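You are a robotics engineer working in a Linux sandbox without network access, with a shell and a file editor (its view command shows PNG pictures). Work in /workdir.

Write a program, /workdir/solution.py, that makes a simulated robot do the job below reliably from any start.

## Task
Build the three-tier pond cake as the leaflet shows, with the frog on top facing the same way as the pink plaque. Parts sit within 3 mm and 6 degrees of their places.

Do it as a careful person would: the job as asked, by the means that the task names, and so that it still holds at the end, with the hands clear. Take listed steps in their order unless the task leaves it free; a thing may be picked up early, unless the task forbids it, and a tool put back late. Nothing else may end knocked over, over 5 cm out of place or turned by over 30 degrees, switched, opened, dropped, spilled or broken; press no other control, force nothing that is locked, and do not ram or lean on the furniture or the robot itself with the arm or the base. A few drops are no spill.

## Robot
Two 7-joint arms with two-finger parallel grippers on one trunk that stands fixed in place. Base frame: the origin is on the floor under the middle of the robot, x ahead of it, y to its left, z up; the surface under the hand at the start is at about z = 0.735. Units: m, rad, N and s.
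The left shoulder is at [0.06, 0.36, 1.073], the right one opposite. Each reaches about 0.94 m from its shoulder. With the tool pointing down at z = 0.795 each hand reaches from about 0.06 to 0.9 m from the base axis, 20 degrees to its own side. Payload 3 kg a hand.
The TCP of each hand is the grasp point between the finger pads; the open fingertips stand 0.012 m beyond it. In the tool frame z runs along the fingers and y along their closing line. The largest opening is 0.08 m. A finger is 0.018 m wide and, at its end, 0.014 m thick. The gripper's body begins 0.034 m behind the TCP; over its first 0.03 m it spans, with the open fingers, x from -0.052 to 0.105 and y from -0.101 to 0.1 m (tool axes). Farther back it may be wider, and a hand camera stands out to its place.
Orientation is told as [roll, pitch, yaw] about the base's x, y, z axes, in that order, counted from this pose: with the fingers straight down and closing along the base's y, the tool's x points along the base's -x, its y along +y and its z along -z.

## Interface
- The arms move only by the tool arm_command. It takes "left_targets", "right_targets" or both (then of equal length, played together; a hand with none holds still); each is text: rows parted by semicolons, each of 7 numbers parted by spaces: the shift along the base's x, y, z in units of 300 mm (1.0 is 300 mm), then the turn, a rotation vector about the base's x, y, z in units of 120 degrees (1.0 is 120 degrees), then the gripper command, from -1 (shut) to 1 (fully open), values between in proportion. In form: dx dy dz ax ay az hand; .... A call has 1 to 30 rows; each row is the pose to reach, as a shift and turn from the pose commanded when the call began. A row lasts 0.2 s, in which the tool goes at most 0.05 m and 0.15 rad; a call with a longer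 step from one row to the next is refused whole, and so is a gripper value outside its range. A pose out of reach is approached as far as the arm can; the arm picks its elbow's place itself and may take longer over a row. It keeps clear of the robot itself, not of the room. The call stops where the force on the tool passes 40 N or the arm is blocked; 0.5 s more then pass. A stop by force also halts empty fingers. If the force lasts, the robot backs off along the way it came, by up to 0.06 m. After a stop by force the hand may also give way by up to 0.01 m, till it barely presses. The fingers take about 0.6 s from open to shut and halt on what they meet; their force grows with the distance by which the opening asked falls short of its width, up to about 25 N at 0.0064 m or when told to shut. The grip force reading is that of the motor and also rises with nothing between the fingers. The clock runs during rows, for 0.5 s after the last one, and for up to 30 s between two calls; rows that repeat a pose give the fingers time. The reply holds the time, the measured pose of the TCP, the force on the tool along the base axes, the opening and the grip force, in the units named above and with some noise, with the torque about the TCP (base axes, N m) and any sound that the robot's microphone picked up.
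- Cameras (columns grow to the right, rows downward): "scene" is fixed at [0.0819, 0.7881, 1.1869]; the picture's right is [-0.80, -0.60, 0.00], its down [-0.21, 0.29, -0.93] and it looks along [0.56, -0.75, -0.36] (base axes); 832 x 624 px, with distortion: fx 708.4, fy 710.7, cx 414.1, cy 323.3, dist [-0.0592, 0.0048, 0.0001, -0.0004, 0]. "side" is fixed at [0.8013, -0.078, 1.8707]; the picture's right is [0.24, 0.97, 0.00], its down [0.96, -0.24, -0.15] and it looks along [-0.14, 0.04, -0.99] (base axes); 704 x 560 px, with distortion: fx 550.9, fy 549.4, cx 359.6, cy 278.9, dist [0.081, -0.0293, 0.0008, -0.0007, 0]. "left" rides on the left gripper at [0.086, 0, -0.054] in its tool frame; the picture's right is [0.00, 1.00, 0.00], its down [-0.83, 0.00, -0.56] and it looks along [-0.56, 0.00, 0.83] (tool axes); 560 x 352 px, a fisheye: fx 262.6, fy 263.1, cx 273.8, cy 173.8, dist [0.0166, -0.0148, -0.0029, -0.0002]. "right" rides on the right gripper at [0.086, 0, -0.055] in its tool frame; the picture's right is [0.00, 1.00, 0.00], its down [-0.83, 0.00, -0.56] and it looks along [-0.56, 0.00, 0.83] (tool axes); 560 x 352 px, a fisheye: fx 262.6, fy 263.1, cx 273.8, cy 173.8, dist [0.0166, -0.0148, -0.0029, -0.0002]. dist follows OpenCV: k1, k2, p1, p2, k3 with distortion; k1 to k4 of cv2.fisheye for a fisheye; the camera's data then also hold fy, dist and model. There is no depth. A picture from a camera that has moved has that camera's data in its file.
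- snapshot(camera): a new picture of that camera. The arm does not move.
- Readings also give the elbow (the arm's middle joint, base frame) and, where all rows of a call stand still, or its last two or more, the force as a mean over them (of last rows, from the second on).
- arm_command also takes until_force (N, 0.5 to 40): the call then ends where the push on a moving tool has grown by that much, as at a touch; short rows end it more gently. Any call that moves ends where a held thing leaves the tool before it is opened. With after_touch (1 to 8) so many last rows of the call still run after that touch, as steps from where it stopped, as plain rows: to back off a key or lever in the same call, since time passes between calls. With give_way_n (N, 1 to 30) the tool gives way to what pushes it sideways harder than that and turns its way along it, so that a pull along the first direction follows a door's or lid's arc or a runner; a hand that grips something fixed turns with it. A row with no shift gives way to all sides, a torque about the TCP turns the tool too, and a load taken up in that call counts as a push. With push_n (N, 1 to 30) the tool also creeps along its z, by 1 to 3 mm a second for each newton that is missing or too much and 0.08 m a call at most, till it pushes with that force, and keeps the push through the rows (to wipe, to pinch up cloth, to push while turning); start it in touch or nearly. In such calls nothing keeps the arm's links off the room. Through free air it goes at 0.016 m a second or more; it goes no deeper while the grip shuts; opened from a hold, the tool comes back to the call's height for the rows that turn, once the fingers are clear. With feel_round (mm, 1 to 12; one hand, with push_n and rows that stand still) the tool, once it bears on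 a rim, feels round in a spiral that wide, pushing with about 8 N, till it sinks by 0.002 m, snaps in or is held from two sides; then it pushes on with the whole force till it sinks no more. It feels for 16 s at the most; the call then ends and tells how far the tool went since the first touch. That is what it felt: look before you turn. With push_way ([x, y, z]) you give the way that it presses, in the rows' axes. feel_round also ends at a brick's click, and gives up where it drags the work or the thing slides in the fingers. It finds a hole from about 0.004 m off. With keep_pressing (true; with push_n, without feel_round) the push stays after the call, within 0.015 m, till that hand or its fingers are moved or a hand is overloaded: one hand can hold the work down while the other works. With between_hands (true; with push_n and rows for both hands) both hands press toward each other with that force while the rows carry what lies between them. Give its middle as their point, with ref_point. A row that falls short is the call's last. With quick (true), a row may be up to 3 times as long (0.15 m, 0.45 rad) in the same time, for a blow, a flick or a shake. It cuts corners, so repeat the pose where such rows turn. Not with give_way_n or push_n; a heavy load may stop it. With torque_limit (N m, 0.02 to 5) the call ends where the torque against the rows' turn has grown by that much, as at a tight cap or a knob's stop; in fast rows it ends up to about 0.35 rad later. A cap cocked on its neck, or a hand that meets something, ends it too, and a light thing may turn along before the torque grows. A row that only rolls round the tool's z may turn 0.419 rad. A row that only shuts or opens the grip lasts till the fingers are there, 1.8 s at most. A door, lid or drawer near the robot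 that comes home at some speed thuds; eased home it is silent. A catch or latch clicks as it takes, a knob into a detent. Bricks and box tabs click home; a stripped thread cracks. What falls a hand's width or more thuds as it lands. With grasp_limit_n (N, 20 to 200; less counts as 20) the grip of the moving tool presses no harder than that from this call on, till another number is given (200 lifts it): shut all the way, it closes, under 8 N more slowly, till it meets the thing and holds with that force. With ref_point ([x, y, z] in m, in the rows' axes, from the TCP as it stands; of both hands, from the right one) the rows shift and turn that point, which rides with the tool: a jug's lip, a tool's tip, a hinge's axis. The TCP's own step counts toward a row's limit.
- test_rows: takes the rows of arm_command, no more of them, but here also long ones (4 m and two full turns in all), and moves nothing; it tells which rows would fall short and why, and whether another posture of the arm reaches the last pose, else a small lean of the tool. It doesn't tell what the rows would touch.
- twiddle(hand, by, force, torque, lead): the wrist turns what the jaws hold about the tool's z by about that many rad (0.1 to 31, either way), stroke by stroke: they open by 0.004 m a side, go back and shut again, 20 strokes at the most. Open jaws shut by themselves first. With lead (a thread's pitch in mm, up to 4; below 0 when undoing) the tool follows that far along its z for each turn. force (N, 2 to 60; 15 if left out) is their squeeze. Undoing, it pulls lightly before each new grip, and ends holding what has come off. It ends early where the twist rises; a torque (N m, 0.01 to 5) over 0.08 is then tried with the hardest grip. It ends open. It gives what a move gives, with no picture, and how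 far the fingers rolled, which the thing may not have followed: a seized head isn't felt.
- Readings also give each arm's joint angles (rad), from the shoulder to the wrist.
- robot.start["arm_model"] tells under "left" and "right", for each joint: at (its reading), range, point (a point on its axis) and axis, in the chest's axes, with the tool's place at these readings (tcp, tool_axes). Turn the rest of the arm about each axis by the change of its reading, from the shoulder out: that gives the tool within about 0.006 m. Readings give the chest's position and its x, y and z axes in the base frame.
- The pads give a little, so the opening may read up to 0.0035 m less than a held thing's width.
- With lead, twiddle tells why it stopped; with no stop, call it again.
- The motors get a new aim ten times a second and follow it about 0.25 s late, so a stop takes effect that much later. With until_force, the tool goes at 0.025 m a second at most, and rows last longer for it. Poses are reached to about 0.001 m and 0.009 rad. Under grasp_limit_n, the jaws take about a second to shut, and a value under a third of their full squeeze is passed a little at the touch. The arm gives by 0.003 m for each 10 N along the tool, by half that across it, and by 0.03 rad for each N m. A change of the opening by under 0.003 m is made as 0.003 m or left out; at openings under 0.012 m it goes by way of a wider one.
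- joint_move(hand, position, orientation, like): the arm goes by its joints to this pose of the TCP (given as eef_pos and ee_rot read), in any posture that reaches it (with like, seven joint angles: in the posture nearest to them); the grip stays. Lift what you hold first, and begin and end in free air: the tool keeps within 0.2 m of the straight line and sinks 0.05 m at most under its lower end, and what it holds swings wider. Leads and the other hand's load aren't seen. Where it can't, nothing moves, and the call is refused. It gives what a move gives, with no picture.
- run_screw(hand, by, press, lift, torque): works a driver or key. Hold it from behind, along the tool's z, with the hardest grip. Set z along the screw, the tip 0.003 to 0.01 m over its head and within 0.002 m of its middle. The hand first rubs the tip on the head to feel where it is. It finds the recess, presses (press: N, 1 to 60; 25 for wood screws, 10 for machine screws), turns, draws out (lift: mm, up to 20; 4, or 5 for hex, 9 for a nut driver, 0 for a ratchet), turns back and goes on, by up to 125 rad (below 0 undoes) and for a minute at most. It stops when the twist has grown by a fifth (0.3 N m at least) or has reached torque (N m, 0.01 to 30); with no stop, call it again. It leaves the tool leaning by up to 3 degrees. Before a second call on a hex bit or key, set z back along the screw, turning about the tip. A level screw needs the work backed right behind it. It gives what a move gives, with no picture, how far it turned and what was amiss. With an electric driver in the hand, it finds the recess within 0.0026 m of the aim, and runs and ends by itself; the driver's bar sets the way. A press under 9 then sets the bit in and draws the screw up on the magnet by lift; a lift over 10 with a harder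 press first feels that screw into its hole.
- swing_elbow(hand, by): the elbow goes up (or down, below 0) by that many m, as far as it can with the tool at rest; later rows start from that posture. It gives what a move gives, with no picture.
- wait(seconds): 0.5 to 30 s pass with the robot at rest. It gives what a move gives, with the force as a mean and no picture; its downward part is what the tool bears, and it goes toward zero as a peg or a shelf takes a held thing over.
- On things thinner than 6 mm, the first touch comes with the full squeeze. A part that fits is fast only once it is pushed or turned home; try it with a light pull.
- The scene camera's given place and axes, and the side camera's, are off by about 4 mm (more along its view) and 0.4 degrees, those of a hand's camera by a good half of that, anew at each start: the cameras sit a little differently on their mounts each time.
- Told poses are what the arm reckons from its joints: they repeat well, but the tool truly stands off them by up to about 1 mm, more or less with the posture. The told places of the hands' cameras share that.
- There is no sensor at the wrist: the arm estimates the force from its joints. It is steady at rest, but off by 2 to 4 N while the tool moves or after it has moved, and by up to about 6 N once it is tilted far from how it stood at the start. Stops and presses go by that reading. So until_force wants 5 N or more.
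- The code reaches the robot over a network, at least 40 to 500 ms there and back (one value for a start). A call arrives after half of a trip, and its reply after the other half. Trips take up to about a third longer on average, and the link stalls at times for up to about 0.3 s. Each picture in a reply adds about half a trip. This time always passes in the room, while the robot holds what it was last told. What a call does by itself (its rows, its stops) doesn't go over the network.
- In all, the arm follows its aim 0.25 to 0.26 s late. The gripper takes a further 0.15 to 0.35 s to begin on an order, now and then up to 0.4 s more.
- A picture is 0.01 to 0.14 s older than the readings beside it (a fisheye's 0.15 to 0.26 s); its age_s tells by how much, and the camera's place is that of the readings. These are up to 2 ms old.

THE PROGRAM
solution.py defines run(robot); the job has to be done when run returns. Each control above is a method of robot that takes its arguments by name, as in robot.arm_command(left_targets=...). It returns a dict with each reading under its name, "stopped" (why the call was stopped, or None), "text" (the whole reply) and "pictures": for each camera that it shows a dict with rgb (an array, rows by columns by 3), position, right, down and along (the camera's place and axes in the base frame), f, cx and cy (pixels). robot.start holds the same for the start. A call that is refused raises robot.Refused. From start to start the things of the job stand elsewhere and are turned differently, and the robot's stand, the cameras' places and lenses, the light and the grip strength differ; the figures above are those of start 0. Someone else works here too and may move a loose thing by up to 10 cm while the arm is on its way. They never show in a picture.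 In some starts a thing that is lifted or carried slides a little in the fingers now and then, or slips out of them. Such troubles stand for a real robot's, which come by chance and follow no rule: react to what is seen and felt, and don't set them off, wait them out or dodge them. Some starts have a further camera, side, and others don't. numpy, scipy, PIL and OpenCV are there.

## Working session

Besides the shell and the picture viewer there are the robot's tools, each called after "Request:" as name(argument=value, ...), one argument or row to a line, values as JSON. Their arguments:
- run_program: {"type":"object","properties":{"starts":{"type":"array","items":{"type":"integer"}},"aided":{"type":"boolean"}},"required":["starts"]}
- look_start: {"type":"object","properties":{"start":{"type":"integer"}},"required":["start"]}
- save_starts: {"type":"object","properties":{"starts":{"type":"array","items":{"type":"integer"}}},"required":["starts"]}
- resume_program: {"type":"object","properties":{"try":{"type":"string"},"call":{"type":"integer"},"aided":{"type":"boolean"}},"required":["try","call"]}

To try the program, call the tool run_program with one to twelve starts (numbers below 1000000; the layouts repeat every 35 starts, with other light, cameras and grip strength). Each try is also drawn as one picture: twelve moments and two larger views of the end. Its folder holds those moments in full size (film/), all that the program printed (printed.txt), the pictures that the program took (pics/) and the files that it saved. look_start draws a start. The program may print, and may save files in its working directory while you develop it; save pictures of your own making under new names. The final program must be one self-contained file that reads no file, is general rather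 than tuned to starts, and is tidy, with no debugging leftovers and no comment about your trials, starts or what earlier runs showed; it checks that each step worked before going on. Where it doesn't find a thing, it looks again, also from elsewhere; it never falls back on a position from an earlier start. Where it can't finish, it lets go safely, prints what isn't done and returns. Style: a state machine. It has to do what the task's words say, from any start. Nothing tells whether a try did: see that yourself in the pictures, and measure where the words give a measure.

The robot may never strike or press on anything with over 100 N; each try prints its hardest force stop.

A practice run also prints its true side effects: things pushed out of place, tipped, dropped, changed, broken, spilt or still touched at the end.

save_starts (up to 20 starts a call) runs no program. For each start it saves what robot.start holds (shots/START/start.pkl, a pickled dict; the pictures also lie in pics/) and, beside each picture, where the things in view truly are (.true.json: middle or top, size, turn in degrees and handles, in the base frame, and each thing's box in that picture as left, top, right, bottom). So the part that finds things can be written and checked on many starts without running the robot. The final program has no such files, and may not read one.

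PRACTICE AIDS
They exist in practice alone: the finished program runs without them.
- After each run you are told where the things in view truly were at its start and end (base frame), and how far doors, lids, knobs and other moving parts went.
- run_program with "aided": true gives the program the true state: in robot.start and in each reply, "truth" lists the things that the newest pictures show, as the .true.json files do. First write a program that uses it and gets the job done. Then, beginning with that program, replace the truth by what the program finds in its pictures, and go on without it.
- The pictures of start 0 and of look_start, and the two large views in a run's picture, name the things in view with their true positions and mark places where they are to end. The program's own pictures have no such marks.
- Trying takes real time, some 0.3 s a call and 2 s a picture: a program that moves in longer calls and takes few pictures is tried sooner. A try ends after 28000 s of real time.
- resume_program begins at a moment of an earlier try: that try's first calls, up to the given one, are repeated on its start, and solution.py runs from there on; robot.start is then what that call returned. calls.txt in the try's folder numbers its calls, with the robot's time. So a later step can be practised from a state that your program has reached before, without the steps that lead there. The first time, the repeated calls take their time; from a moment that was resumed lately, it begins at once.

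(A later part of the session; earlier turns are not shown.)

```bash
cd /workdir && cat src/f_arm.py src/g_world.py
```

```text
# ---------------------------------------------------------------- arms

# An arm is always used with its elbow up. Its six angles are then: the bearing of its plane, the rise of
# the upper arm, the dip of the forearm, and the wrist's roll, bend and twist.
SHOULDERS = {"left": np.array([0.06, 0.36, 1.073]), "right": np.array([0.06, -0.36, 1.073])}
SIDE = {"left": 1, "right": -1}
UPPER_ARM, FOREARM, WRIST_OFFSET, HAND_LENGTH = 0.3266, 0.3928, 0.088, 0.207
UPPER_KINK, FORE_KINK = 14.6 * DEG, 12.1 * DEG
TWIST_RANGE = (-3.48, 1.91)
HAND_TO_TOOL = np.array([[0.0, 0, 1], [0, 1, 0], [-1, 0, 0]])
WIDE = 0.08
Links = namedtuple("Links", "elbow wrist fore_axes flange tool")


def reach_to(hand, wrist):
    """The first three angles that put the wrist there, and its distance from the shoulder."""
    line = wrist - SHOULDERS[hand]
    stretch = np.linalg.norm(line, axis=-1)
    slope = np.arcsin(line[..., 2] / stretch)
    rise, dip = (np.arccos(np.clip((a * a + stretch ** 2 - b * b) / (2 * a * stretch), -1, 1))
                 for a, b in ((UPPER_ARM, FOREARM), (FOREARM, UPPER_ARM)))
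    return np.arctan2(line[..., 1], line[..., 0]), rise + slope, dip - slope, stretch


def angles_for(hand, tools):
    """The arm's angles at these tool frames, and whether it gets there with room to spare."""
    along, across, front = (axis[..., None, :] for axis in np.moveaxis(tools[..., :3, :3] @ HAND_TO_TOOL.T, -1, 0))
    flange = tools[..., None, :3, 3] - HAND_LENGTH * along

    def solve(twist):
        out = front * np.cos(twist)[..., None] - across * np.sin(twist)[..., None]
        hinge = np.cross(out, along)
        bearing, rise, dip, stretch = reach_to(hand, flange - WRIST_OFFSET * out)
        forearm = heading(bearing) * np.cos(dip + FORE_KINK)[..., None] - UP * np.sin(dip + FORE_KINK)[..., None]
        level = heading(bearing + np.pi / 2)
        roll = np.arctan2(dot(np.cross(level, hinge), forearm), dot(level, hinge))
        bend = np.arctan2(dot(forearm, out), dot(forearm, along))
        return np.stack(np.broadcast_arrays(bearing, rise, dip, roll, bend, twist), -1), dot(forearm, hinge), stretch

    twists = SIDE[hand] * np.linspace(*TWIST_RANGE, 28)
    angles, skew, _ = solve(twists)
    roots = (skew[..., 1:] * skew[..., :-1] <= 0) & (angles[..., 1:, 4] > -0.6)
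    best = np.where(roots, abs(angles[..., 1:, 3]), 9).argmin(-1)[..., None]
    before, after = (abs(np.take_along_axis(skew, best + k, -1)) for k in (0, 1))
    angles, _, stretch = solve(twists[best] + (twists[1] - twists[0]) * before / (before + after + 1e-12))
    angles, stretch = angles[..., 0, :], stretch[..., 0]
    roll, bend = abs(angles[..., 3]), angles[..., 4]
    return angles, (roots.any(-1) & (stretch > 0.23) & (stretch < 0.714) & (bend > -0.4) & (bend < 2.8)
                    & (roll < np.where(bend > 0.3, 2.3, 0.5)))


def links_at(hand, angles):
    bearing, rise, dip, roll, bend, twist = np.moveaxis(angles, -1, 0)
    elbow = SHOULDERS[hand] + UPPER_ARM * euler("ZY", bearing, -rise)[..., 0]
    wrist = elbow + FOREARM * euler("ZY", bearing, dip)[..., 0]
    fore_axes = euler("ZYX", bearing, dip + FORE_KINK, roll)
    flange = wrist + WRIST_OFFSET * (fore_axes @ euler("Y", bend))[..., 2]
    axes = fore_axes @ euler("YX", bend, -twist) @ HAND_TO_TOOL
    return Links(elbow, wrist, fore_axes, flange, frame(flange + HAND_LENGTH * axes[..., 2], axes))


def joints_of(hand, angles):
    """The robot's seven joint angles for the arm's six."""
    bearing, rise, dip, roll, bend, twist = angles
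    side = SIDE[hand]
    return [float(q) for q in (-side * bearing, np.pi / 2 - rise - UPPER_KINK, 0, rise + dip + UPPER_KINK + FORE_KINK,
                               -side * roll, bend, side * twist)]


def told_pose(picture):
    u, _, v = np.linalg.svd(np.array([picture["right"], picture["down"], picture["along"]], float).T)
    return frame(picture["position"], u @ v)


def way_between(first, last):
    """The shift and the rotation vector from one frame to another."""
    return last[:3, 3] - first[:3, 3], Rotation.from_matrix(last[:3, :3] @ first[:3, :3].T).as_rotvec()


class Arm:
    """An arm with its gripper and its camera. Its rows count from its aim, the pose last commanded."""

    def __init__(self, robot, hand):
        self.robot, self.hand = robot, hand
        self._read(robot.start)
        self.aim, self.asked = self.tool, WIDE
        self.camera = np.linalg.inv(self.tool) @ told_pose(robot.start["pictures"][hand])

    def _read(self, reply):
        roll, pitch, yaw = reply[f"{self.hand}_ee_rot"]
        self.tool = frame(reply[f"{self.hand}_eef_pos"], tool_axes(yaw, -pitch, roll))
        self.opening = reply[f"{self.hand}_opening"]
        self.stopped = reply.get("stopped")
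        self.still = True

    def at(self, tool, shift, angle):
        way = way_between(self.tool, tool)
        return np.linalg.norm(way[0]) < shift and np.linalg.norm(way[1]) < angle

    def _rows(self, tool, step=0.04, rest=1, **options):
        """Moves straight to the tool frame; False where the robot stopped on the way."""
        shift, vector = way_between(self.aim, tool)
        count = min(int(max(np.linalg.norm(shift) / step, np.linalg.norm(vector) / 0.12)) + 1, 30 - rest)
        way, jaws = np.r_[shift / 0.3, vector / (120 * DEG)], np.clip(self.asked / 0.04 - 1, -1, 1)
        rows = (np.r_[way * min(k / count, 1), jaws] for k in range(1, count + rest + 1))
        text = ";".join(" ".join(f"{number:.5f}" for number in row) for row in rows)
        self._read(self.robot.arm_command(**{f"{self.hand}_targets": text}, **options))
        share = np.clip((self.tool - self.aim)[:3, 3] @ shift / (shift @ shift + 1e-12), 0, 1) if self.stopped else 1
        aim = frame(self.aim[:3, 3] + share * shift, turn(share * vector) @ self.aim[:3, :3])
        self.aim = aim if self.at(aim, 3 * MM, 0.03) else self.tool
        return not self.stopped

    def _check(self, tool):
        if self.stopped or not self.at(tool, 0.008, 0.06):
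            raise Trouble(f"the {self.hand} arm did not get there: {self.stopped or 'it fell short'}")

    def go(self, tool, step=0.04):
        """Moves straight through free air."""
        if not self.at(tool, 0.001, 0.01):
            self._rows(tool, step)
            self._check(tool)

    def swing(self, first, last):
        """Moves its joints evenly from the first angles to the last, in pieces that the robot accepts."""
        tools = links_at(self.hand, np.linspace(first, last, 15)).tool
        path = tools[:, :3, 3]
        if self.at(tools[-1], 0.002, 0.02):
            return
        if min(path[0, 2], path[-1, 2]) - path[:, 2].min() < 0.03 and abs(path - np.linspace(path[0], path[-1], 15)).max() < 0.12:
            try:
                return self.jump(last)
            except self.robot.Refused:
                if abs(last - first).max() < 0.4:
                    raise
        self.swing(first, (first + last) / 2)
        self.swing((first + last) / 2, last)

    def jump(self, angles):
        """Moves through free air by its joints."""
        tool = links_at(self.hand, angles).tool
        orientation = Rotation.from_matrix(tool[:3, :3] @ tool_axes(0, 0)).as_euler("xyz")
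        self._read(self.robot.joint_move(hand=self.hand, position=tool[:3, 3].tolist(), orientation=orientation.tolist(),
                                         like=joints_of(self.hand, angles)))
        self.aim, self.still = tool if self.at(tool, 3 * MM, 0.03) else self.tool, False
        self._check(tool)

    def settle(self, tool):
        """Moves straight to the tool frame as exactly as it can."""
        if not self.at(tool, 0.5 * MM, 0.008) and self._rows(tool, 0.02) and not self.at(tool, 1.2 * MM, 0.015):
            self.aim = self.tool
            self._rows(tool)
        self._check(tool)

    def feel_to(self, tool, force, step):
        """Moves gently toward the tool frame; False where it met something first."""
        return self._rows(tool, step, rest=0, until_force=force)

    def set_jaws(self, opening):
        self.asked = opening
        self._rows(self.aim, rest=2, grasp_limit_n=20)

    def look(self):
        if not self.still:
            self._read(self.robot.wait(seconds=0.5))
        return View(self.robot.snapshot(camera=self.hand)["pictures"][self.hand], self)


# ---------------------------------------------------------------- what stands where

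CELL = 2 * MM
MAP_CORNER, MAP_SIZE = np.array([0.1, -0.8]), (560, 800)

# The table's top and the furniture round it, as seen from the racks, which are screwed to the table.
TABLE_X, TABLE_Y = (-0.235, 0.335), (-0.28, 0.77)
WALL_HEIGHT, SHELF_HEIGHT, TROLLEY_HEIGHT = 3.0, 0.29, 0.1
SEATED_SHIFT, SEATED_TURN = 2.8 * MM, 4 * DEG


class Terrain:
    """How high things stand over each spot."""

    def __init__(self, heights, things=()):
        self.spread = {0: heights.copy()}
        for thing in things:
            points = apply(thing.pose, thing.kind.shape.skin)
            np.maximum.at(self.spread[0], self._cells(points), points[:, 2].astype(np.float32))

    @staticmethod
    def _cells(points):
        return tuple(np.clip(((points[..., k] - MAP_CORNER[k]) / CELL).astype(int), 0, MAP_SIZE[k] - 1) for k in (0, 1))

    def with_things(self, things):
        return Terrain(self.spread[0], things)

    def top(self, points, radius=CELL):
        """The greatest height within the radius of each point."""
        steps = int(np.ceil(radius / CELL))
        if steps not in self.spread:
            squares = int(np.ceil(steps * 0.41))
            wider = cv2.dilate(self.spread[0], None, iterations=squares)
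            self.spread[steps] = cv2.dilate(wider, cv2.getStructuringElement(cv2.MORPH_CROSS, (3, 3)),
                                            iterations=steps - squares)
        return self.spread[steps][self._cells(points)]

    def under(self, points, radius, height):
        """For each set of points, whether all within the radius lies at least this far under them."""
        return (points[..., 2] - self.top(points, radius) > height).all(-1)

    @cached_property
    def low(self):
        """The terrain without the wall."""
        return Terrain(np.where(self.spread[0] < WALL_HEIGHT, self.spread[0], np.float32(TABLE_Z)))


def map_points(stride=1):
    x, y = ((np.arange(0, size, stride) + 0.5) * CELL + corner for size, corner in zip(MAP_SIZE, MAP_CORNER))
    return grid(x, y, [TABLE_Z])[:, :, 0]


def peaks(heat, points, apart, least):
    """The points at the heat's peaks, the highest first."""
    heat = heat.copy()
    while heat.max() > least:
        point = points.reshape(-1, 3)[heat.argmax()]
        heat[np.linalg.norm(points[..., :2] - point[:2], axis=-1) < apart] = 0
        yield point


def resting_freedoms(thing, spread=3 * MM):
    """How a thing that rests on a level surface may differ from its pose."""
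    turns = [pivot(axis, thing.middle, 8 * DEG) for axis in (UP, thing.pose[:3, 2])[:1 + thing.lying]]
    return slides([spread, spread, 0.02 * MM]) + turns


def spins(kind, step):
    return np.arange(0, kind.repeat - 1e-6, step) if kind.repeat else np.zeros(1)


def resting_poses(kind, point):
    """For each way in which a part can rest on a level surface, its poses with its middle over this point."""
    middle = np.mean(kind.body)
    ways = [(0, middle, [0]), (90, kind.width / 2, np.arange(0, 360, 15)), (180, kind.body[1] - middle, [0])]
    for lean, height, yaws in ways[:3 if kind.topples else 1]:
        turns = spins(kind, (15 if len(yaws) == 1 else 45 if kind.keyed else 90) * DEG)
        axes = [euler("ZYZ", yaw * DEG, lean * DEG, spin) for yaw in yaws for spin in turns]
        yield [frame(point + UP * height - a[:, 2] * middle, a) for a in axes]


def at_rest(part):
    """The part as it comes to rest on the table when it is let go just over it."""
    poses = [pose for way in resting_poses(part.kind, np.r_[part.middle[:2], TABLE_Z]) for pose in way]
    return Thing(part.kind, max(poses, key=lambda pose: (pose[:3, :3] * part.pose[:3, :3]).sum(0) @ (1, 1, 50)))


def alike(part, other, shift, angle):
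    """Whether two poses of a part agree as far as gripping and seating it goes."""
    columns = [0, 2] if part.kind.keyed else [2]
    return (np.linalg.norm(part.middle - other.middle) < shift
            and (part.pose[:3, columns] * other.pose[:3, columns]).sum(0).min() > np.cos(angle))


def best_spin(views, kind, pose, shifts):
    """The pose turned about its own axis, and shifted, to where it fits best."""
    turned = [pose @ standing(0, 0, 0, spin) for spin in spins(kind, 9 * DEG)]
    return search(views, kind.shape, turned, shifts, 1.0)[0][1]


def in_sight(view, points, cover):
    seen = view.shows(points)
    for thing in cover:
        seen &= ~thing.hides(view.eye, points)
    return seen


def colour_share(view, part, cover):
    """How much of what the view shows of a part has its colour."""
    points = apply(part.pose, part.kind.shape.hull)
    found = view.sample(view.colour(part.kind.colour), view.project(points[in_sight(view, points, cover)]))
    return found.sum() / (len(found) + 1e-6)


def find_fixture(views, kind, around, yaws, reach):
    """A large thing whose foot is within this reach of a point; None where the views don't show it."""
    poses = [standing(*(around + shift)[:2], TABLE_Z, yaw) for shift in square(reach, 0.05) for yaw in yaws]
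    matches = []
    for _, pose in search(views, kind.shape, poses, square(0.025, 0.004), 2.0, rough=False)[:3]:
        pose = refine(views, kind.shape, pose, resting_freedoms(Thing(kind, pose), 0.005), reaches=(5, 4, 3, 2, 1.5, 1))
        matches.append(judge(views, kind.shape, pose, blur=2.0))
    best = max(matches, key=lambda match: match.quality)
    return Thing(kind, best.pose) if best.quality > kind.least else None


def find_cake(views):
    """The large cake, as far as views from afar tell how it stands."""
    points = map_points(4) + UP * 0.07
    teal = sum(view.sample(view.colour(CAKE.colour), view.project(points)) for view in views)
    teal = ndimage.uniform_filter(teal, 19)
    return find_fixture(views, CAKE, points.reshape(-1, 3)[teal.argmax()], np.arange(0, 360, 15) * DEG, 0)


def turn_cake(views, pose):
    """The cake's pose by the pattern of its holes, which tells where its front with the plaque is."""
    def fits(yaw):
        return [search([view], CAKE.shape, [standing(*pose[:3, 3], yaw)], square(0.014, 0.002), 1.5, rough=False)[0]
                for view in views]

    best = max((fits(yaw) for yaw in np.arange(0, 360, 4) * DEG), key=lambda found: sum(score for score, _ in found))
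    return np.median([found for _, found in best], 0)


def find_in_hand(view, part, firm, cover):
    """Where a held part is. It has its known pose, at least in the firm direction, unless it has clearly slid."""
    kind, tcp, axes = part.kind, view.tool[:3, 3], view.tool[:3, :3]
    spin = pivot(part.pose[:3, 2], part.middle, 4 * DEG)
    snug = (slides([0.7 * MM, 0.7 * MM, 0.1 * MM], np.c_[np.cross(axes[:, 1], firm), axes[:, 1], firm])
            + pivots([0.3 * DEG, 0.6 * DEG, 0.3 * DEG], tcp, axes) + [spin])
    loose = slides([3 * MM, 0.7 * MM, 3 * MM], axes) + pivots([0.5 * DEG, 6 * DEG, 0.5 * DEG], tcp, axes) + [spin]
    leaned = [motion([pivot(axes[:, 1], tcp, DEG)], [lean]) @ part.pose for lean in range(-20, 21, 5)]
    slid = search([view], kind.shape, leaned, square(0.012, 1 * MM, axes.T[::2]), 1.2, rough=False)[0][1]
    same, moved = (judge([view], kind.shape, refine([view], kind.shape, pose, freedoms, cover), cover)
                   for pose, freedoms in ((part.pose, snug), (slid, loose)))
    return moved if moved.quality > 1.15 * same.quality + 0.05 else same


class World:
    """What the pictures have shown so far."""

    def __init__(self, cake, racks, leaflet):
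        self.cake, self.racks, self.leaflet = cake, racks, leaflet
        self.parts = []
        self.seats = [Seat(step, kind, carrier, standing(x * MM, y * MM, foot * MM))
                      for step, kind, carrier, places, foot in STEPS for x, y in places]
        self._furnish()

    def _furnish(self):
        x, y = self.on_table(map_points())
        self.furniture = Terrain(np.float32(TABLE_Z + np.select(
            [y < TABLE_Y[0], x > TABLE_X[1], y > TABLE_Y[1] + 0.03], [WALL_HEIGHT, SHELF_HEIGHT, TROLLEY_HEIGHT])))

    def refit_fixtures(self, views):
        for thing in (self.racks, self.leaflet):
            thing.pose = refine(views, thing.kind.shape, thing.pose, resting_freedoms(thing), [self.cake], (4, 3, 2, 1.5, 1))
        self._furnish()

    def on_table(self, points):
        return np.moveaxis(apply(np.linalg.inv(self.racks.pose), points)[..., :2], -1, 0)

    def over_table(self, points, margin):
        x, y = self.on_table(points)
        return (x > TABLE_X[0] + margin) & (x < TABLE_X[1] - margin) & (y > TABLE_Y[0] + margin) & (y < TABLE_Y[1] - margin)

    def raster(self, rows, columns):
        """Points on the floor all over the table in front of the leaflet, in a winding order."""
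        x, y = ((np.arange(count) + 0.5) / count * (last - first) + first
                for count, (first, last) in ((rows, (TABLE_X[0], TABLE_X[1] - 0.05)), (columns, TABLE_Y)))
        points = apply(self.racks.pose, grid(y, x, [0])[:, :, 0][..., [1, 0, 2]])
        points[1::2] = points[1::2, ::-1]
        points[..., 2] = self.floor().top(points)
        return points.reshape(-1, 3)[self.terrain().top(points).ravel() < points[..., 2].ravel() + 0.07]

    def things(self, but=()):
        return [thing for thing in [self.cake, self.racks, self.leaflet] + self.parts if thing not in but]

    def terrain(self, but=()):
        return self.furniture.with_things(self.things(but))

    def terrain_unseen(self):
        """The terrain if the missing parts may stand anywhere."""
        tallest = max((kind.shape.hull[:, 2].max() + 6 * MM for kind in PARTS if self.missing(kind)), default=0)
        return Terrain(np.maximum(self.terrain().spread[0], np.float32(TABLE_Z + tallest)))

    def floor(self):
        """The surfaces on which a loose part may rest."""
        return self.furniture.with_things([self.racks, self.cake] + [part for part in self.parts if part.kind is MIDDLE_TIER])

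    def seated(self):
        return [seat.part for seat in self.seats if seat.part]

    def loose(self, kind):
        return [part for part in self.parts if part.kind is kind and part not in self.seated()]

    def missing(self, kind):
        return sum(seat.kind is kind for seat in self.seats) - sum(part.kind is kind for part in self.parts)

    def seat_pose(self, seat):
        return self.cake.pose @ seat.place

    def in_seat(self, seat, pose):
        """The right pose in a seat that is nearest to the given one."""
        right = self.seat_pose(seat)
        spin = yaw_of(np.linalg.inv(right) @ pose)
        return right @ standing(0, 0, 0, round(spin / seat.kind.repeat) * seat.kind.repeat if seat.kind.keyed else spin)

    def carrier(self, seat):
        return next((thing for thing in [self.cake] + self.seated() if thing.kind is seat.carrier), None)

    def open_seats(self):
        """The seats of the first step that isn't done, once all parts that sit right have been counted in."""
        for seat in self.seats:
            for part in self.loose(seat.kind) if self.carrier(seat) else ():
                right = Thing(seat.kind, self.in_seat(seat, part.pose))
                if not seat.part and alike(part, right, SEATED_SHIFT, SEATED_TURN):
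                    seat.part, part.pose = part, right.pose
        empty = [seat for seat in self.seats if not seat.part]
        return [seat for seat in empty if seat.step == empty[0].step]

    def forget(self, part):
        self.parts.remove(part)
        for seat in self.seats:
            if seat.part is part:
                seat.part = None

    def shows(self, view, thing):
        """Whether the view would show enough of the thing to tell if it is there."""
        return judge([view], thing.kind.shape, thing.pose, self.things(but=[thing])).shown > 0.3

    def confirm(self, view, part, reach):
        """Where the view shows a part that should be within this reach of its known pose."""
        kind, cover = part.kind, self.things(but=[part])
        turned = [part.pose @ standing(0, 0, 0, spin) for spin in spins(kind, 15 * DEG)]
        pose = search([view], kind.shape, turned, square(reach, 1 * MM), 1.2)[0][1]
        pose = best_spin([view], kind, pose, square(1.5 * MM, 0.75 * MM))
        return judge([view], kind.shape, refine([view], kind.shape, pose, resting_freedoms(Thing(kind, pose)), cover), cover)

    def refit_cake(self, view, carrier):
        """Moves the cake, with all that sits on it, to where the view shows this carrier; False if it isn't there."""
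        shape, cover = carrier.kind.shape, self.things(but=[carrier])
        if judge([view], shape, carrier.pose, cover).shown < 0.15:
            return True
        freedoms = slides([1 * MM, 1 * MM, 0.2 * MM]) + [pivot(UP, carrier.middle, 0.3 * DEG)]
        starts = carrier.pose, search([view], shape, [carrier.pose], square(5 * MM, 1 * MM), 1.2, rough=False)[0][1]
        near, far = (judge([view], shape, refine([view], shape, pose, freedoms, cover), cover) for pose in starts)
        match = far if far.quality > near.quality + 0.1 else near
        if match.quality < carrier.kind.least / 2:
            return False
        change = match.pose @ np.linalg.inv(carrier.pose)
        for thing in [self.cake] + self.seated():
            thing.pose = at_height(change @ thing.pose, thing.pose[2, 3])
        return True

    def _unexplained(self, view):
        """A mask of the pixels that show no known thing, but for the bare tops of the racks and the cake."""
        mask = view.valid.copy()
        view.fill(mask, apply(self.cake.pose, CAKE.shape.hull), 0)
        view.fill(mask, apply(self.cake.pose, circle(36)[0] * 0.104 + UP * 0.07), 1)
        for thing in (self.cake, self.racks):
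            for pixel in Trace(view, thing.kind.shape, thing.pose).pixels:
                cv2.circle(mask, np.round(pixel).astype(int), 4, 0, -1)
        for thing in [self.leaflet] + self.parts:
            view.fill(mask, apply(thing.pose, thing.kind.shape.hull), 0)
        return mask * view.valid

    def spots(self, views, kind):
        """The places on the floor where the views show something new of a part's colour, the likeliest first."""
        points = map_points(2)
        points[..., 2] = self.floor().top(points)
        usable = self.over_table(points, 0.005) & (points[..., 2] < TABLE_Z + 0.2)
        lifted = points[usable] + UP * (0.025 if kind.topples and kind is not BULRUSH else 0.8 * kind.grip)
        total, weights = 0, 0.1
        for view in views:
            free, pixels = self._unexplained(view), view.project(lifted)
            cue = view.colour(kind.colour) * (3 * view.busy if kind.colour == "white" else 1)
            weight = view.sample(free, pixels) * (0.25 / np.linalg.norm(lifted - view.eye, axis=-1)) ** 4
            total, weights = total + weight * view.sample(cue, pixels), weights + weight
        heat = np.zeros(usable.shape)
        heat[usable] = total / weights
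        heat = ndimage.gaussian_filter(heat, max(kind.width, 0.02) / (8 * CELL)) * usable
        return list(itertools.islice(peaks(heat, points, max(0.025, 0.6 * kind.width), 0.06), 25))

    def clear_views(self, views, spot, distance, height=0.03):
        """The views that show the room up to this height over a spot from within this distance, the nearest first."""
        room = spot + grid([-0.012, 0, 0.012], [-0.012, 0, 0.012], [0.015, height]).reshape(-1, 3)
        near = sorted(views, key=lambda view: np.linalg.norm(view.eye - spot))
        return [view for view in near if np.linalg.norm(view.eye - spot - UP * 0.02) < distance
                and in_sight(view, room, [self.cake, self.leaflet] + self.parts).mean() > 0.8]

    def taken(self, spot):
        return any(gap(part.middle, spot) < part.kind.width / 2 + 0.004 and abs(part.middle[2] - spot[2]) < 0.06
                   for part in self.parts)

    def holes(self, kind):
        """The poses of a part in the racks' holes and in the free seats."""
        tops = np.c_[np.r_[RACK_HOLES, PILLAR_RACK_HOLES], np.full(16, RACK_HEIGHT)] * MM
        in_racks = [frame(top - UP * kind.pin) for top in apply(self.racks.pose, tops) if kind.body[0] >= kind.pin]
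        return in_racks + [self.seat_pose(seat) for seat in self.seats if seat.kind is kind and not seat.part]

    def identify(self, view, kind, spot, but=()):
        """The best match for a part of this kind near a spot, however it rests."""
        floor, cover, shape = self.floor(), self.things(but), kind.shape
        in_holes = [pose for pose in self.holes(kind) if gap(pose[:3, 3], spot) < 0.04]
        poses, reach = list(in_holes), 0.012 + kind.width / 4 + 0.02 * (not kind.topples)
        shifts = square(reach, max(np.linalg.norm(view.eye - spot) / 120, reach / 16))
        for z in {TABLE_Z, round(float(spot[2]), 3)}:
            for way in resting_poses(kind, np.r_[spot[:2], z]):
                poses += [pose for _, pose in search([view], shape, way, shifts, 1.2)[:2 + len(way) // 20]]
        best = Match(None, 0, 0)
        for index, pose in enumerate(poses):
            pose = best_spin([view], kind, pose, square(2 * MM, 1 * MM))
            part = Thing(kind, refine([view], shape, pose, resting_freedoms(Thing(kind, pose)), cover))
            match = judge([view], shape, part.pose, cover)
            in_hole = index < len(in_holes) and gap(part.pose[:3, 3], in_holes[index][:3, 3]) < 4 * MM
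            match = match._replace(quality=match.quality * (1.1 if in_hole else 1 if part.upright else 0.92))
            if (match.shown > 0.4 and match.quality > best.quality and (in_hole or rests_on(floor, part))
                    and colour_share(view, part, cover) > 0.4
                    and not any(overlap(part, other) for other in self.parts if other not in but)):
                best = match
        return best


def rests_on(floor, part):
    """Whether the part neither floats over the floor nor is sunk in it."""
    points = apply(part.pose, part.kind.shape.hull)
    over = points[:, 2] - floor.top(points)
    return over.min() < 5 * MM and np.mean(over < -4 * MM) < 0.15


def overlap(part, other):
    """Whether the two would take up the same room."""
    middle, radius = part.kind.shape.ball
    points = apply(other.pose, other.kind.shape.hull)
    return np.linalg.norm(points - apply(part.pose, middle[None]), axis=1).min() < 0.4 * min(radius, part.kind.width)
```

```bash
cd /workdir && cat src/h_plan.py
```

```text
# ---------------------------------------------------------------- room to move

# The hand in its tool frame.
FINGER = Shape([block((-9, 9), (0, 14), (-6, 12)), block((-10, 10), (4, 20), (-16, -6)),
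                block((-11, 11), (8, 26), (-34, -16))]).surface(5 * MM)
PALM = Shape([block((-22, 22), (-102, 102), (-110, -34)), block((-52, -22), (-25, 25), (-82, -43)),
              block((75, 112), (-15, 15), (-82, -50)), block((22, 80), (-8, 8), (-105, -65))]).surface(9 * MM)
CUFF = Shape([drum(50, -170, -105), block((-25, 25), (-95, 95), (-170, -105))]).surface(18 * MM)
CAMERA = np.array([0.086, 0, -0.054])
CAMERA_SIGHT = np.array([-np.sin(22 * DEG), 0, np.cos(22 * DEG)])
TRUNK_X = 0.2
PARKED = {"left": frame((0.38, 0.50, 1.12), tool_axes(0, 0)), "right": frame((0.40, -0.36, 1.12), tool_axes(0, 0))}
OTHER = dict(zip(HANDS, HANDS[::-1]))
BALL_RADII = np.array([0.06, 0.065, 0.06, 0.05, 0.065, 0.065, 0.13])


def fingers(opening):
    one = FINGER + (0, opening / 2, 0)
    return np.r_[one, one * (1, -1, 1)]


def arm_balls(hand, links):
    """The middles of the balls that cover an arm from its wrist to its elbow."""
    along, outward = links.fore_axes[..., 0], SIDE[hand] * links.fore_axes[..., 1]
    return np.stack([links.flange, links.wrist, links.wrist + 0.07 * outward, links.wrist + 0.06 * outward - 0.12 * along,
                     (2 * links.wrist + links.elbow) / 3, (links.wrist + 2 * links.elbow) / 3, links.elbow], -2)


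def outer_points(hand, links):
    """Points along the whole of an arm and its hand."""
    return np.concatenate([arm_balls(hand, links), apply(links.tool, grid([0.02], [-0.07, 0.07], [-0.06])[0, :, 0])], -2)


def blocked_sight(terrain, eyes, point):
    """From which of these eyes something stands in the way to the point."""
    line = point + np.linspace(0.1, 0.9, 24)[:, None] * (eyes[..., None, :] - point)
    return (line[..., 2] < terrain.top(line)).any(-1)


class Space:
    """The room that an arm has while the other is parked. Only the fingers may come near the target."""

    def __init__(self, hand, terrain, target=None):
        self.hand, self.others = hand, terrain
        self.terrain = terrain.with_things([target]) if target else terrain
        other = OTHER[hand]
        self.parked = outer_points(other, links_at(other, angles_for(other, PARKED[other])[0]))

    def _arm_clear(self, angles):
        links = links_at(self.hand, angles)
        balls = arm_balls(self.hand, links)
        clear = (balls[:, :3, 0] > TRUNK_X).all(1)
        for ball, radius in zip(balls.swapaxes(0, 1), BALL_RADII):
            clear &= ball[:, 2] - radius > self.terrain.top(ball, radius + 0.02)
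        apart = np.linalg.norm(outer_points(self.hand, links)[:, :, None] - self.parked, axis=-1)
        return clear & (apart.min((1, 2)) > 0.17)

    def hand_clear(self, tools, opening, beside=0.0):
        """Which of the tool frames leave the hand its least gaps to all things, and so much more beside them."""
        clear = np.ones(len(tools), bool)
        for terrain, points, radius, height in ((self.others, fingers(opening), 2 * MM, 1.2 * MM),
                                                (self.terrain, CUFF, 14 * MM, 8 * MM), (self.terrain, PALM, 6 * MM, 3 * MM)):
            clear[clear] = terrain.under(apply(tools[clear], points), radius + beside, height)
        return clear

    def rate(self, tools, opening, watched=None):
        """How awkward each tool frame is for working at the watched point; infinite where it won't do."""
        angles, fit = angles_for(self.hand, tools)
        if fit.any():
            fit[fit] = self._arm_clear(angles[fit])
            fit[fit] = self.hand_clear(tools[fit], opening)
        costs = np.full(len(tools), np.inf)
        if fit.any():
            tools, angles = tools[fit], angles[fit]
            raised, reached = angles_for(self.hand, shifted(tools, UP * 0.12))
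            reached &= (abs(raised - angles).max(1) < 0.9) & self._arm_clear(raised)
            _, rise, dip, roll, bend, twist = angles.T
            posture = (0.2 * abs(roll) + 0.05 * abs(twist) + 0.5 * (bend < 0.5) + 3 * np.maximum(0.7 - rise - dip, 0)
                       + 4 * np.maximum(-SIDE[self.hand] * tools[:, 1, 3] - 0.1, 0))
            cramped = sum(cost * ~self.hand_clear(tools, opening, beside * MM) for beside, cost in ((2, 1.5), (6, 0.4), (12, 0.4)))
            eyes = apply(tools, CAMERA[None])[:, 0] + UP * HOVER
            blind = 0 if watched is None else 2 * blocked_sight(self.others, eyes, watched)
            costs[fit] = np.where(reached, posture + cramped + blind, np.inf)
        return costs

    def passable(self, first, last, opening, load):
        """Whether the arm's joints may go straight from the first angles to the last, with these points in the hand."""
        angles = np.linspace(first, last, int(abs(last - first).max() / 0.05) + 3)
        tools = links_at(self.hand, angles).tool
        return (self._arm_clear(angles).all() and self.hand_clear(tools, opening).all()
                and self.terrain.low.under(apply(tools, np.r_[load, fingers(opening), PALM]), 18 * MM, 15 * MM).all())

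    def route(self, start, goal, opening, load):
        """The arm's angles along a way from over the start to over the goal."""
        for bends in ((0, 0), (0, 1), (1, 0), (1, 1), (2, 2)):
            for rise in (0, 0.03, 0.06, 0.1, 0.14, 0.19, 0.25, 0.32):
                level = min(start[2, 3], goal[2, 3]) + rise
                ends = [at_height(end, max(end[2, 3], level)) for end in (start, goal)]
                ways = [self._inward(end)[:bend + 1] for end, bend in zip(ends, bends)]
                angles, reached = angles_for(self.hand, np.array(ways[0] + ways[1][:2][::-1]))
                if reached[1:].all() and all(self.passable(*leg, opening, load) for leg in zip(angles, angles[1:])):
                    return ends, angles
        raise Trouble(f"there is no free way for the {self.hand} arm")

    def _inward(self, tool):
        """The tool frame, one that is drawn toward the middle of the arm's range, and that middle."""
        middle = frame((0.5, SIDE[self.hand] * 0.22, 1.08), tool_axes(0, 0))
        return [tool, shifted(tool, 0.12 * unit((middle - tool)[:3, 3] * (1, 1, 0))), middle]


# ---------------------------------------------------------------- plans

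YAWS = np.arange(24) * 15 * DEG
SPINS = frame(rotation=euler("Z", YAWS))
TILTS = np.array([0, -12, 12, -24, 22, 29, -36, 36, -44, -50]) * DEG
HOVER = 0.045
GRIP_PLAY = 0.012


@dataclass
class Move:
    """Taking a part with the tool at one frame and letting it go at another: at a seat, or on the table."""
    cost: float
    hand: str
    part: Thing
    pick: np.ndarray
    place: np.ndarray
    opening: float
    seat: Seat = None


def tilt_cost(tilt):
    return abs(tilt) * (1.5 if tilt > 0 else 1.0)


def picks(space, part, skews=(0,)):
    """For each tilt of the tool, its frames round the part, their costs and the opening. A skew grips a lying part askew."""
    kind, axis = part.kind, part.pose[:3, 2]
    for tilt, skew in itertools.product(TILTS, skews if part.lying else (0,)):
        length = kind.body[1]
        point = part.pose[:3, 3] + axis * (length / 2 if abs(skew) > 1 else kind.grip)
        tips = 0.012 * np.cos(tilt) + 0.009 * abs(np.sin(tilt))
        point[2] = max(point[2], space.others.top(part.middle) + tips + 2 * MM)
        opening = GRIP_PLAY + (length if abs(skew) > 1 else kind.width + (length - kind.body[0]) * abs(np.sin(skew)))
        for yaws in np.arctan2(axis[1], axis[0]) + skew + np.array([[0], [np.pi]]) if part.lying else [yaw_of(part.pose) + YAWS]:
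            tools = frame(point, tool_axes(yaws, tilt))
            costs = space.rate(tools, opening, part.middle + UP * kind.width / 2) + tilt_cost(tilt) + 2 * abs(skew)
            if opening <= WIDE and np.isfinite(costs).any():
                yield tools, costs, opening


def follow(tool, planned, part):
    """The tool frame moved along with a part from its planned pose to its present one."""
    column = 2 if part.lying else 0
    before, after = (np.arctan2(thing.pose[1, column], thing.pose[0, column]) for thing in (planned, part))
    rotation = turn(UP * (after - before) * (part.lying or part.kind.keyed))
    return frame(part.middle + rotation @ (tool[:3, 3] - planned.middle), rotation @ tool[:3, :3])


def centred(grip, kind):
    """A part's pose in the tool's frame once the jaws have pushed its axis into their middle plane."""
    axis, point = grip[:3, 2], grip[:3, 3] + kind.grip * grip[:3, 2]
    rotation = turn(np.cross(axis, unit(axis * (1, 0, 1)))) @ grip[:3, :3]
    return frame(point * (1, 0, 1) - kind.grip * rotation[:, 2], rotation)


def seat_places(space, seat, goal, hold):
    """The tool's frames, and their costs, that put a part held like this into its seat, for each turn of it."""
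    tools = goal @ SPINS @ hold
    return tools, space.rate(tools, seat.kind.width + GRIP_PLAY, goal[:3, 3] + UP * (seat.kind.pin + 4 * MM))


def allowed_turns(kind):
    """Which of the 24 turns of a part leave it right for its seat."""
    return np.cos(2 * np.pi * YAWS / kind.repeat) > 0.9999 if kind.keyed else np.ones(len(YAWS), bool)


class Planner:
    """Chooses grips, places and viewpoints. The luck in its choices keeps it from repeating a plan that has failed."""

    def __init__(self, world, arms, luck=0.0, seed=0):
        self.world, self.arms, self.luck, self.random = world, arms, luck, np.random.default_rng(seed)

    def _spaces(self, part, but):
        terrain = self.world.terrain(but=[but])
        return [Space(hand, terrain, part) for hand in HANDS]

    def _extra(self, hand, shape):
        return self.luck * self.random.random(shape) + 0.2 * self.arms[hand].at(PARKED[hand], 0.01, 0.1)

    def direct(self, part, seats, stands_for=None):
        """For each of these seats to which the part can go straight, the best move."""
        best = {}
        for space in self._spaces(part, stands_for or part):
            for tools, costs, opening in picks(space, part):
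                hold = np.linalg.inv(part.pose) @ tools[0]
                allowed = allowed_turns(part.kind)[np.arange(len(YAWS)) - np.arange(len(tools))[:, None]]
                for seat in seats:
                    least = best[seat].cost if seat in best else np.inf
                    if hold[2, 2] < -0.35 and costs.min() < least:
                        places, place_costs = seat_places(space, seat, self.world.seat_pose(seat), hold)
                        total = np.where(allowed, costs[:, None] + place_costs + self._extra(space.hand, allowed.shape), np.inf)
                        pick, place = np.unravel_index(total.argmin(), total.shape)
                        if total[pick, place] < least:
                            best[seat] = Move(total[pick, place], space.hand, part, tools[pick], places[place], opening, seat)
        return best

    def free_spots(self, part):
        """The roomiest spots of the table."""
        points = map_points(2)
        bare = self.world.terrain(but=[part]).top(points) < TABLE_Z + 1 * MM
        room = ndimage.distance_transform_edt(bare) * 2 * CELL
        handy = np.minimum(room, 0.13) - 0.1 * np.hypot(points[..., 0] - 0.55, abs(points[..., 1]) - 0.25)
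        usable = self.world.over_table(points, 0.04 + part.kind.width / 2) & (room > 0.02 + part.kind.width / 2)
        return list(itertools.islice(peaks((handy + 1) * usable, points, 0.09, 0), 6))

    def set_downs(self, space, part, tool, opening, spots):
        """Ways to put a part, held by the tool at this frame, on the table: cost, tool frame and the part as it will rest."""
        kind, grip = part.kind, np.linalg.inv(tool) @ part.pose
        now = np.arcsin(np.clip(-tool[2, 0], -1, 1))
        for spot, tilt in itertools.product(spots, np.r_[now, TILTS[abs(TILTS - now) > 1]]):
            tools = frame(rotation=tool_axes(YAWS[::2], tilt))
            pose = tools[0] @ grip
            if 0.27 < abs(pose[2, 2]) < 0.99 or not kind.topples and pose[2, 2] < 0.99:
                continue
            low = min(apply(pose, kind.shape.hull)[:, 2].min() + kind.fringe * (abs(pose[2, 2]) < 0.5),
                      apply(tools[0], fingers(opening))[:, 2].min() - 2 * MM)
            middles = apply(tools @ grip, UP[None] * np.mean(kind.body))[:, 0]
            tools = shifted(tools, spot - middles * (1, 1, 0) - UP * low)
            costs = space.rate(tools, opening, spot + UP * 0.02) + tilt_cost(tilt)
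            for index in np.argsort(costs)[:np.isfinite(costs).sum()]:
                yield costs[index], tools[index], at_rest(Thing(kind, tools[index] @ grip))

    def _table_moves(self, part):
        """Moves that put the part on a free spot, each with the part as it will rest there."""
        spots = self.free_spots(part)
        options = [(costs.min(), space, tools[costs.argmin()], opening) for space in self._spaces(part, part)
                   for tools, costs, opening in picks(space, part, np.array([0, 25, -25, 90]) * DEG)]
        options.sort(key=lambda option: option[0] + self._extra(option[1].hand, ()))
        for pick_cost, space, pick, opening in options:
            for cost, place, rested in self.set_downs(Space(space.hand, space.others), part, pick, opening, spots):
                yield Move(pick_cost + cost, space.hand, part, pick, place, opening), rested

    def by_the_table(self, part, seats):
        """A move to the table from where the part can go straight to a seat, or None."""
        tried, found = [], []
        for move, rested in self._table_moves(part):
            upside_down = not rested.upright and not rested.lying
            if not upside_down and not any(alike(rested, other, 0.02, 25 * DEG) for other in tried):
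                tried.append(rested)
                onward = [other.cost for other in self.direct(rested, seats, stands_for=part).values()]
                found += [(move.cost + min(onward) + rested.upright, move)] if onward else []
            if len(found) > 3 or len(tried) > 40:
                break
        return min(found, key=lambda item: item[0])[1] if found else None

    def aside(self, part):
        """A move of the part to a free spot elsewhere, or None."""
        return next((move for move, rested in self._table_moves(part) if gap(rested.middle, part.middle) > 0.06), None)

    def _shared_out(self, parts, seats):
        """The direct moves with which most of the parts get a seat each, at the least cost."""
        options = [self.direct(part, [seat for seat in seats if seat.kind is part.kind]) for part in parts]
        costs = [[moves[seat].cost if seat in moves else 100 for seat in seats] for moves in options]
        return [options[row][seats[column]] for row, column in zip(*linear_sum_assignment(costs)) if costs[row][column] < 100]

    def next_move(self, seats):
        """A move toward filling one of these seats. The hardest go first, while the cake has most room."""
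        parts = [part for kind in PARTS if any(seat.kind is kind for seat in seats) for part in self.world.loose(kind)]
        moves = self._shared_out(parts, seats)
        stuck = [part for part in parts if all(move.part is not part for move in moves)]
        for part in stuck:
            if not (part.upright and moves) and (move := self.by_the_table(part, [s for s in seats if s.kind is part.kind])):
                return move
        if moves:
            return max(moves, key=lambda move: move.cost + 5 * (not move.part.upright) - 4 * self._extra(move.hand, ()))
        others = [other for kind in PARTS for other in self.world.loose(kind) if other not in parts]
        near = [other for other in others if any(gap(other.middle, part.middle) < 0.15 for part in parts)]
        near.sort(key=lambda other: min(gap(other.middle, part.middle) for part in parts))
        return next(filter(None, map(self.aside, parts + near)), None)

    def viewpoint(self, point, distance, terrain, sights, hands=HANDS, yaw=None):
        """The hand and the tool frame from which to look at a point from about this distance, or None."""
        yaws, tilts, farther = grid(YAWS, np.array([0, -15, 15, 28]) * DEG, [1, 1.15, 1.3]).reshape(-1, 3).T
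        axes = tool_axes(yaws, tilts)
        eyes = point - (distance * farther)[:, None] * (axes @ CAMERA_SIGHT)
        tools, best = frame(eyes - axes @ CAMERA, axes), (np.inf, None)
        hidden = np.any([blocked_sight(sights, eyes, point + shift) for shift in square(0.01, 0.01)[::2]], 0)
        for hand in hands:
            turned = abs(wrap(yaws - (yaw_of(self.arms[hand].tool) + np.pi if yaw is None else yaw)))
            costs = (abs(tilts) * 2 + (farther - 1) * 5 + turned * (0.2 if yaw is None else 1.5) + 3 * self._extra(hand, len(tools))
                     + np.where(hidden, np.inf, 0) + 4 * max(-SIDE[hand] * point[1], 0))
            space = Space(hand, terrain)
            for some in np.array_split(np.argsort(costs), 8):
                if costs[some[0]] < best[0]:
                    total = costs[some] + space.rate(tools[some], WIDE)
                    best = min(best, (total.min(), (hand, tools[some[total.argmin()]])), key=lambda item: item[0])
        return best[1]
```

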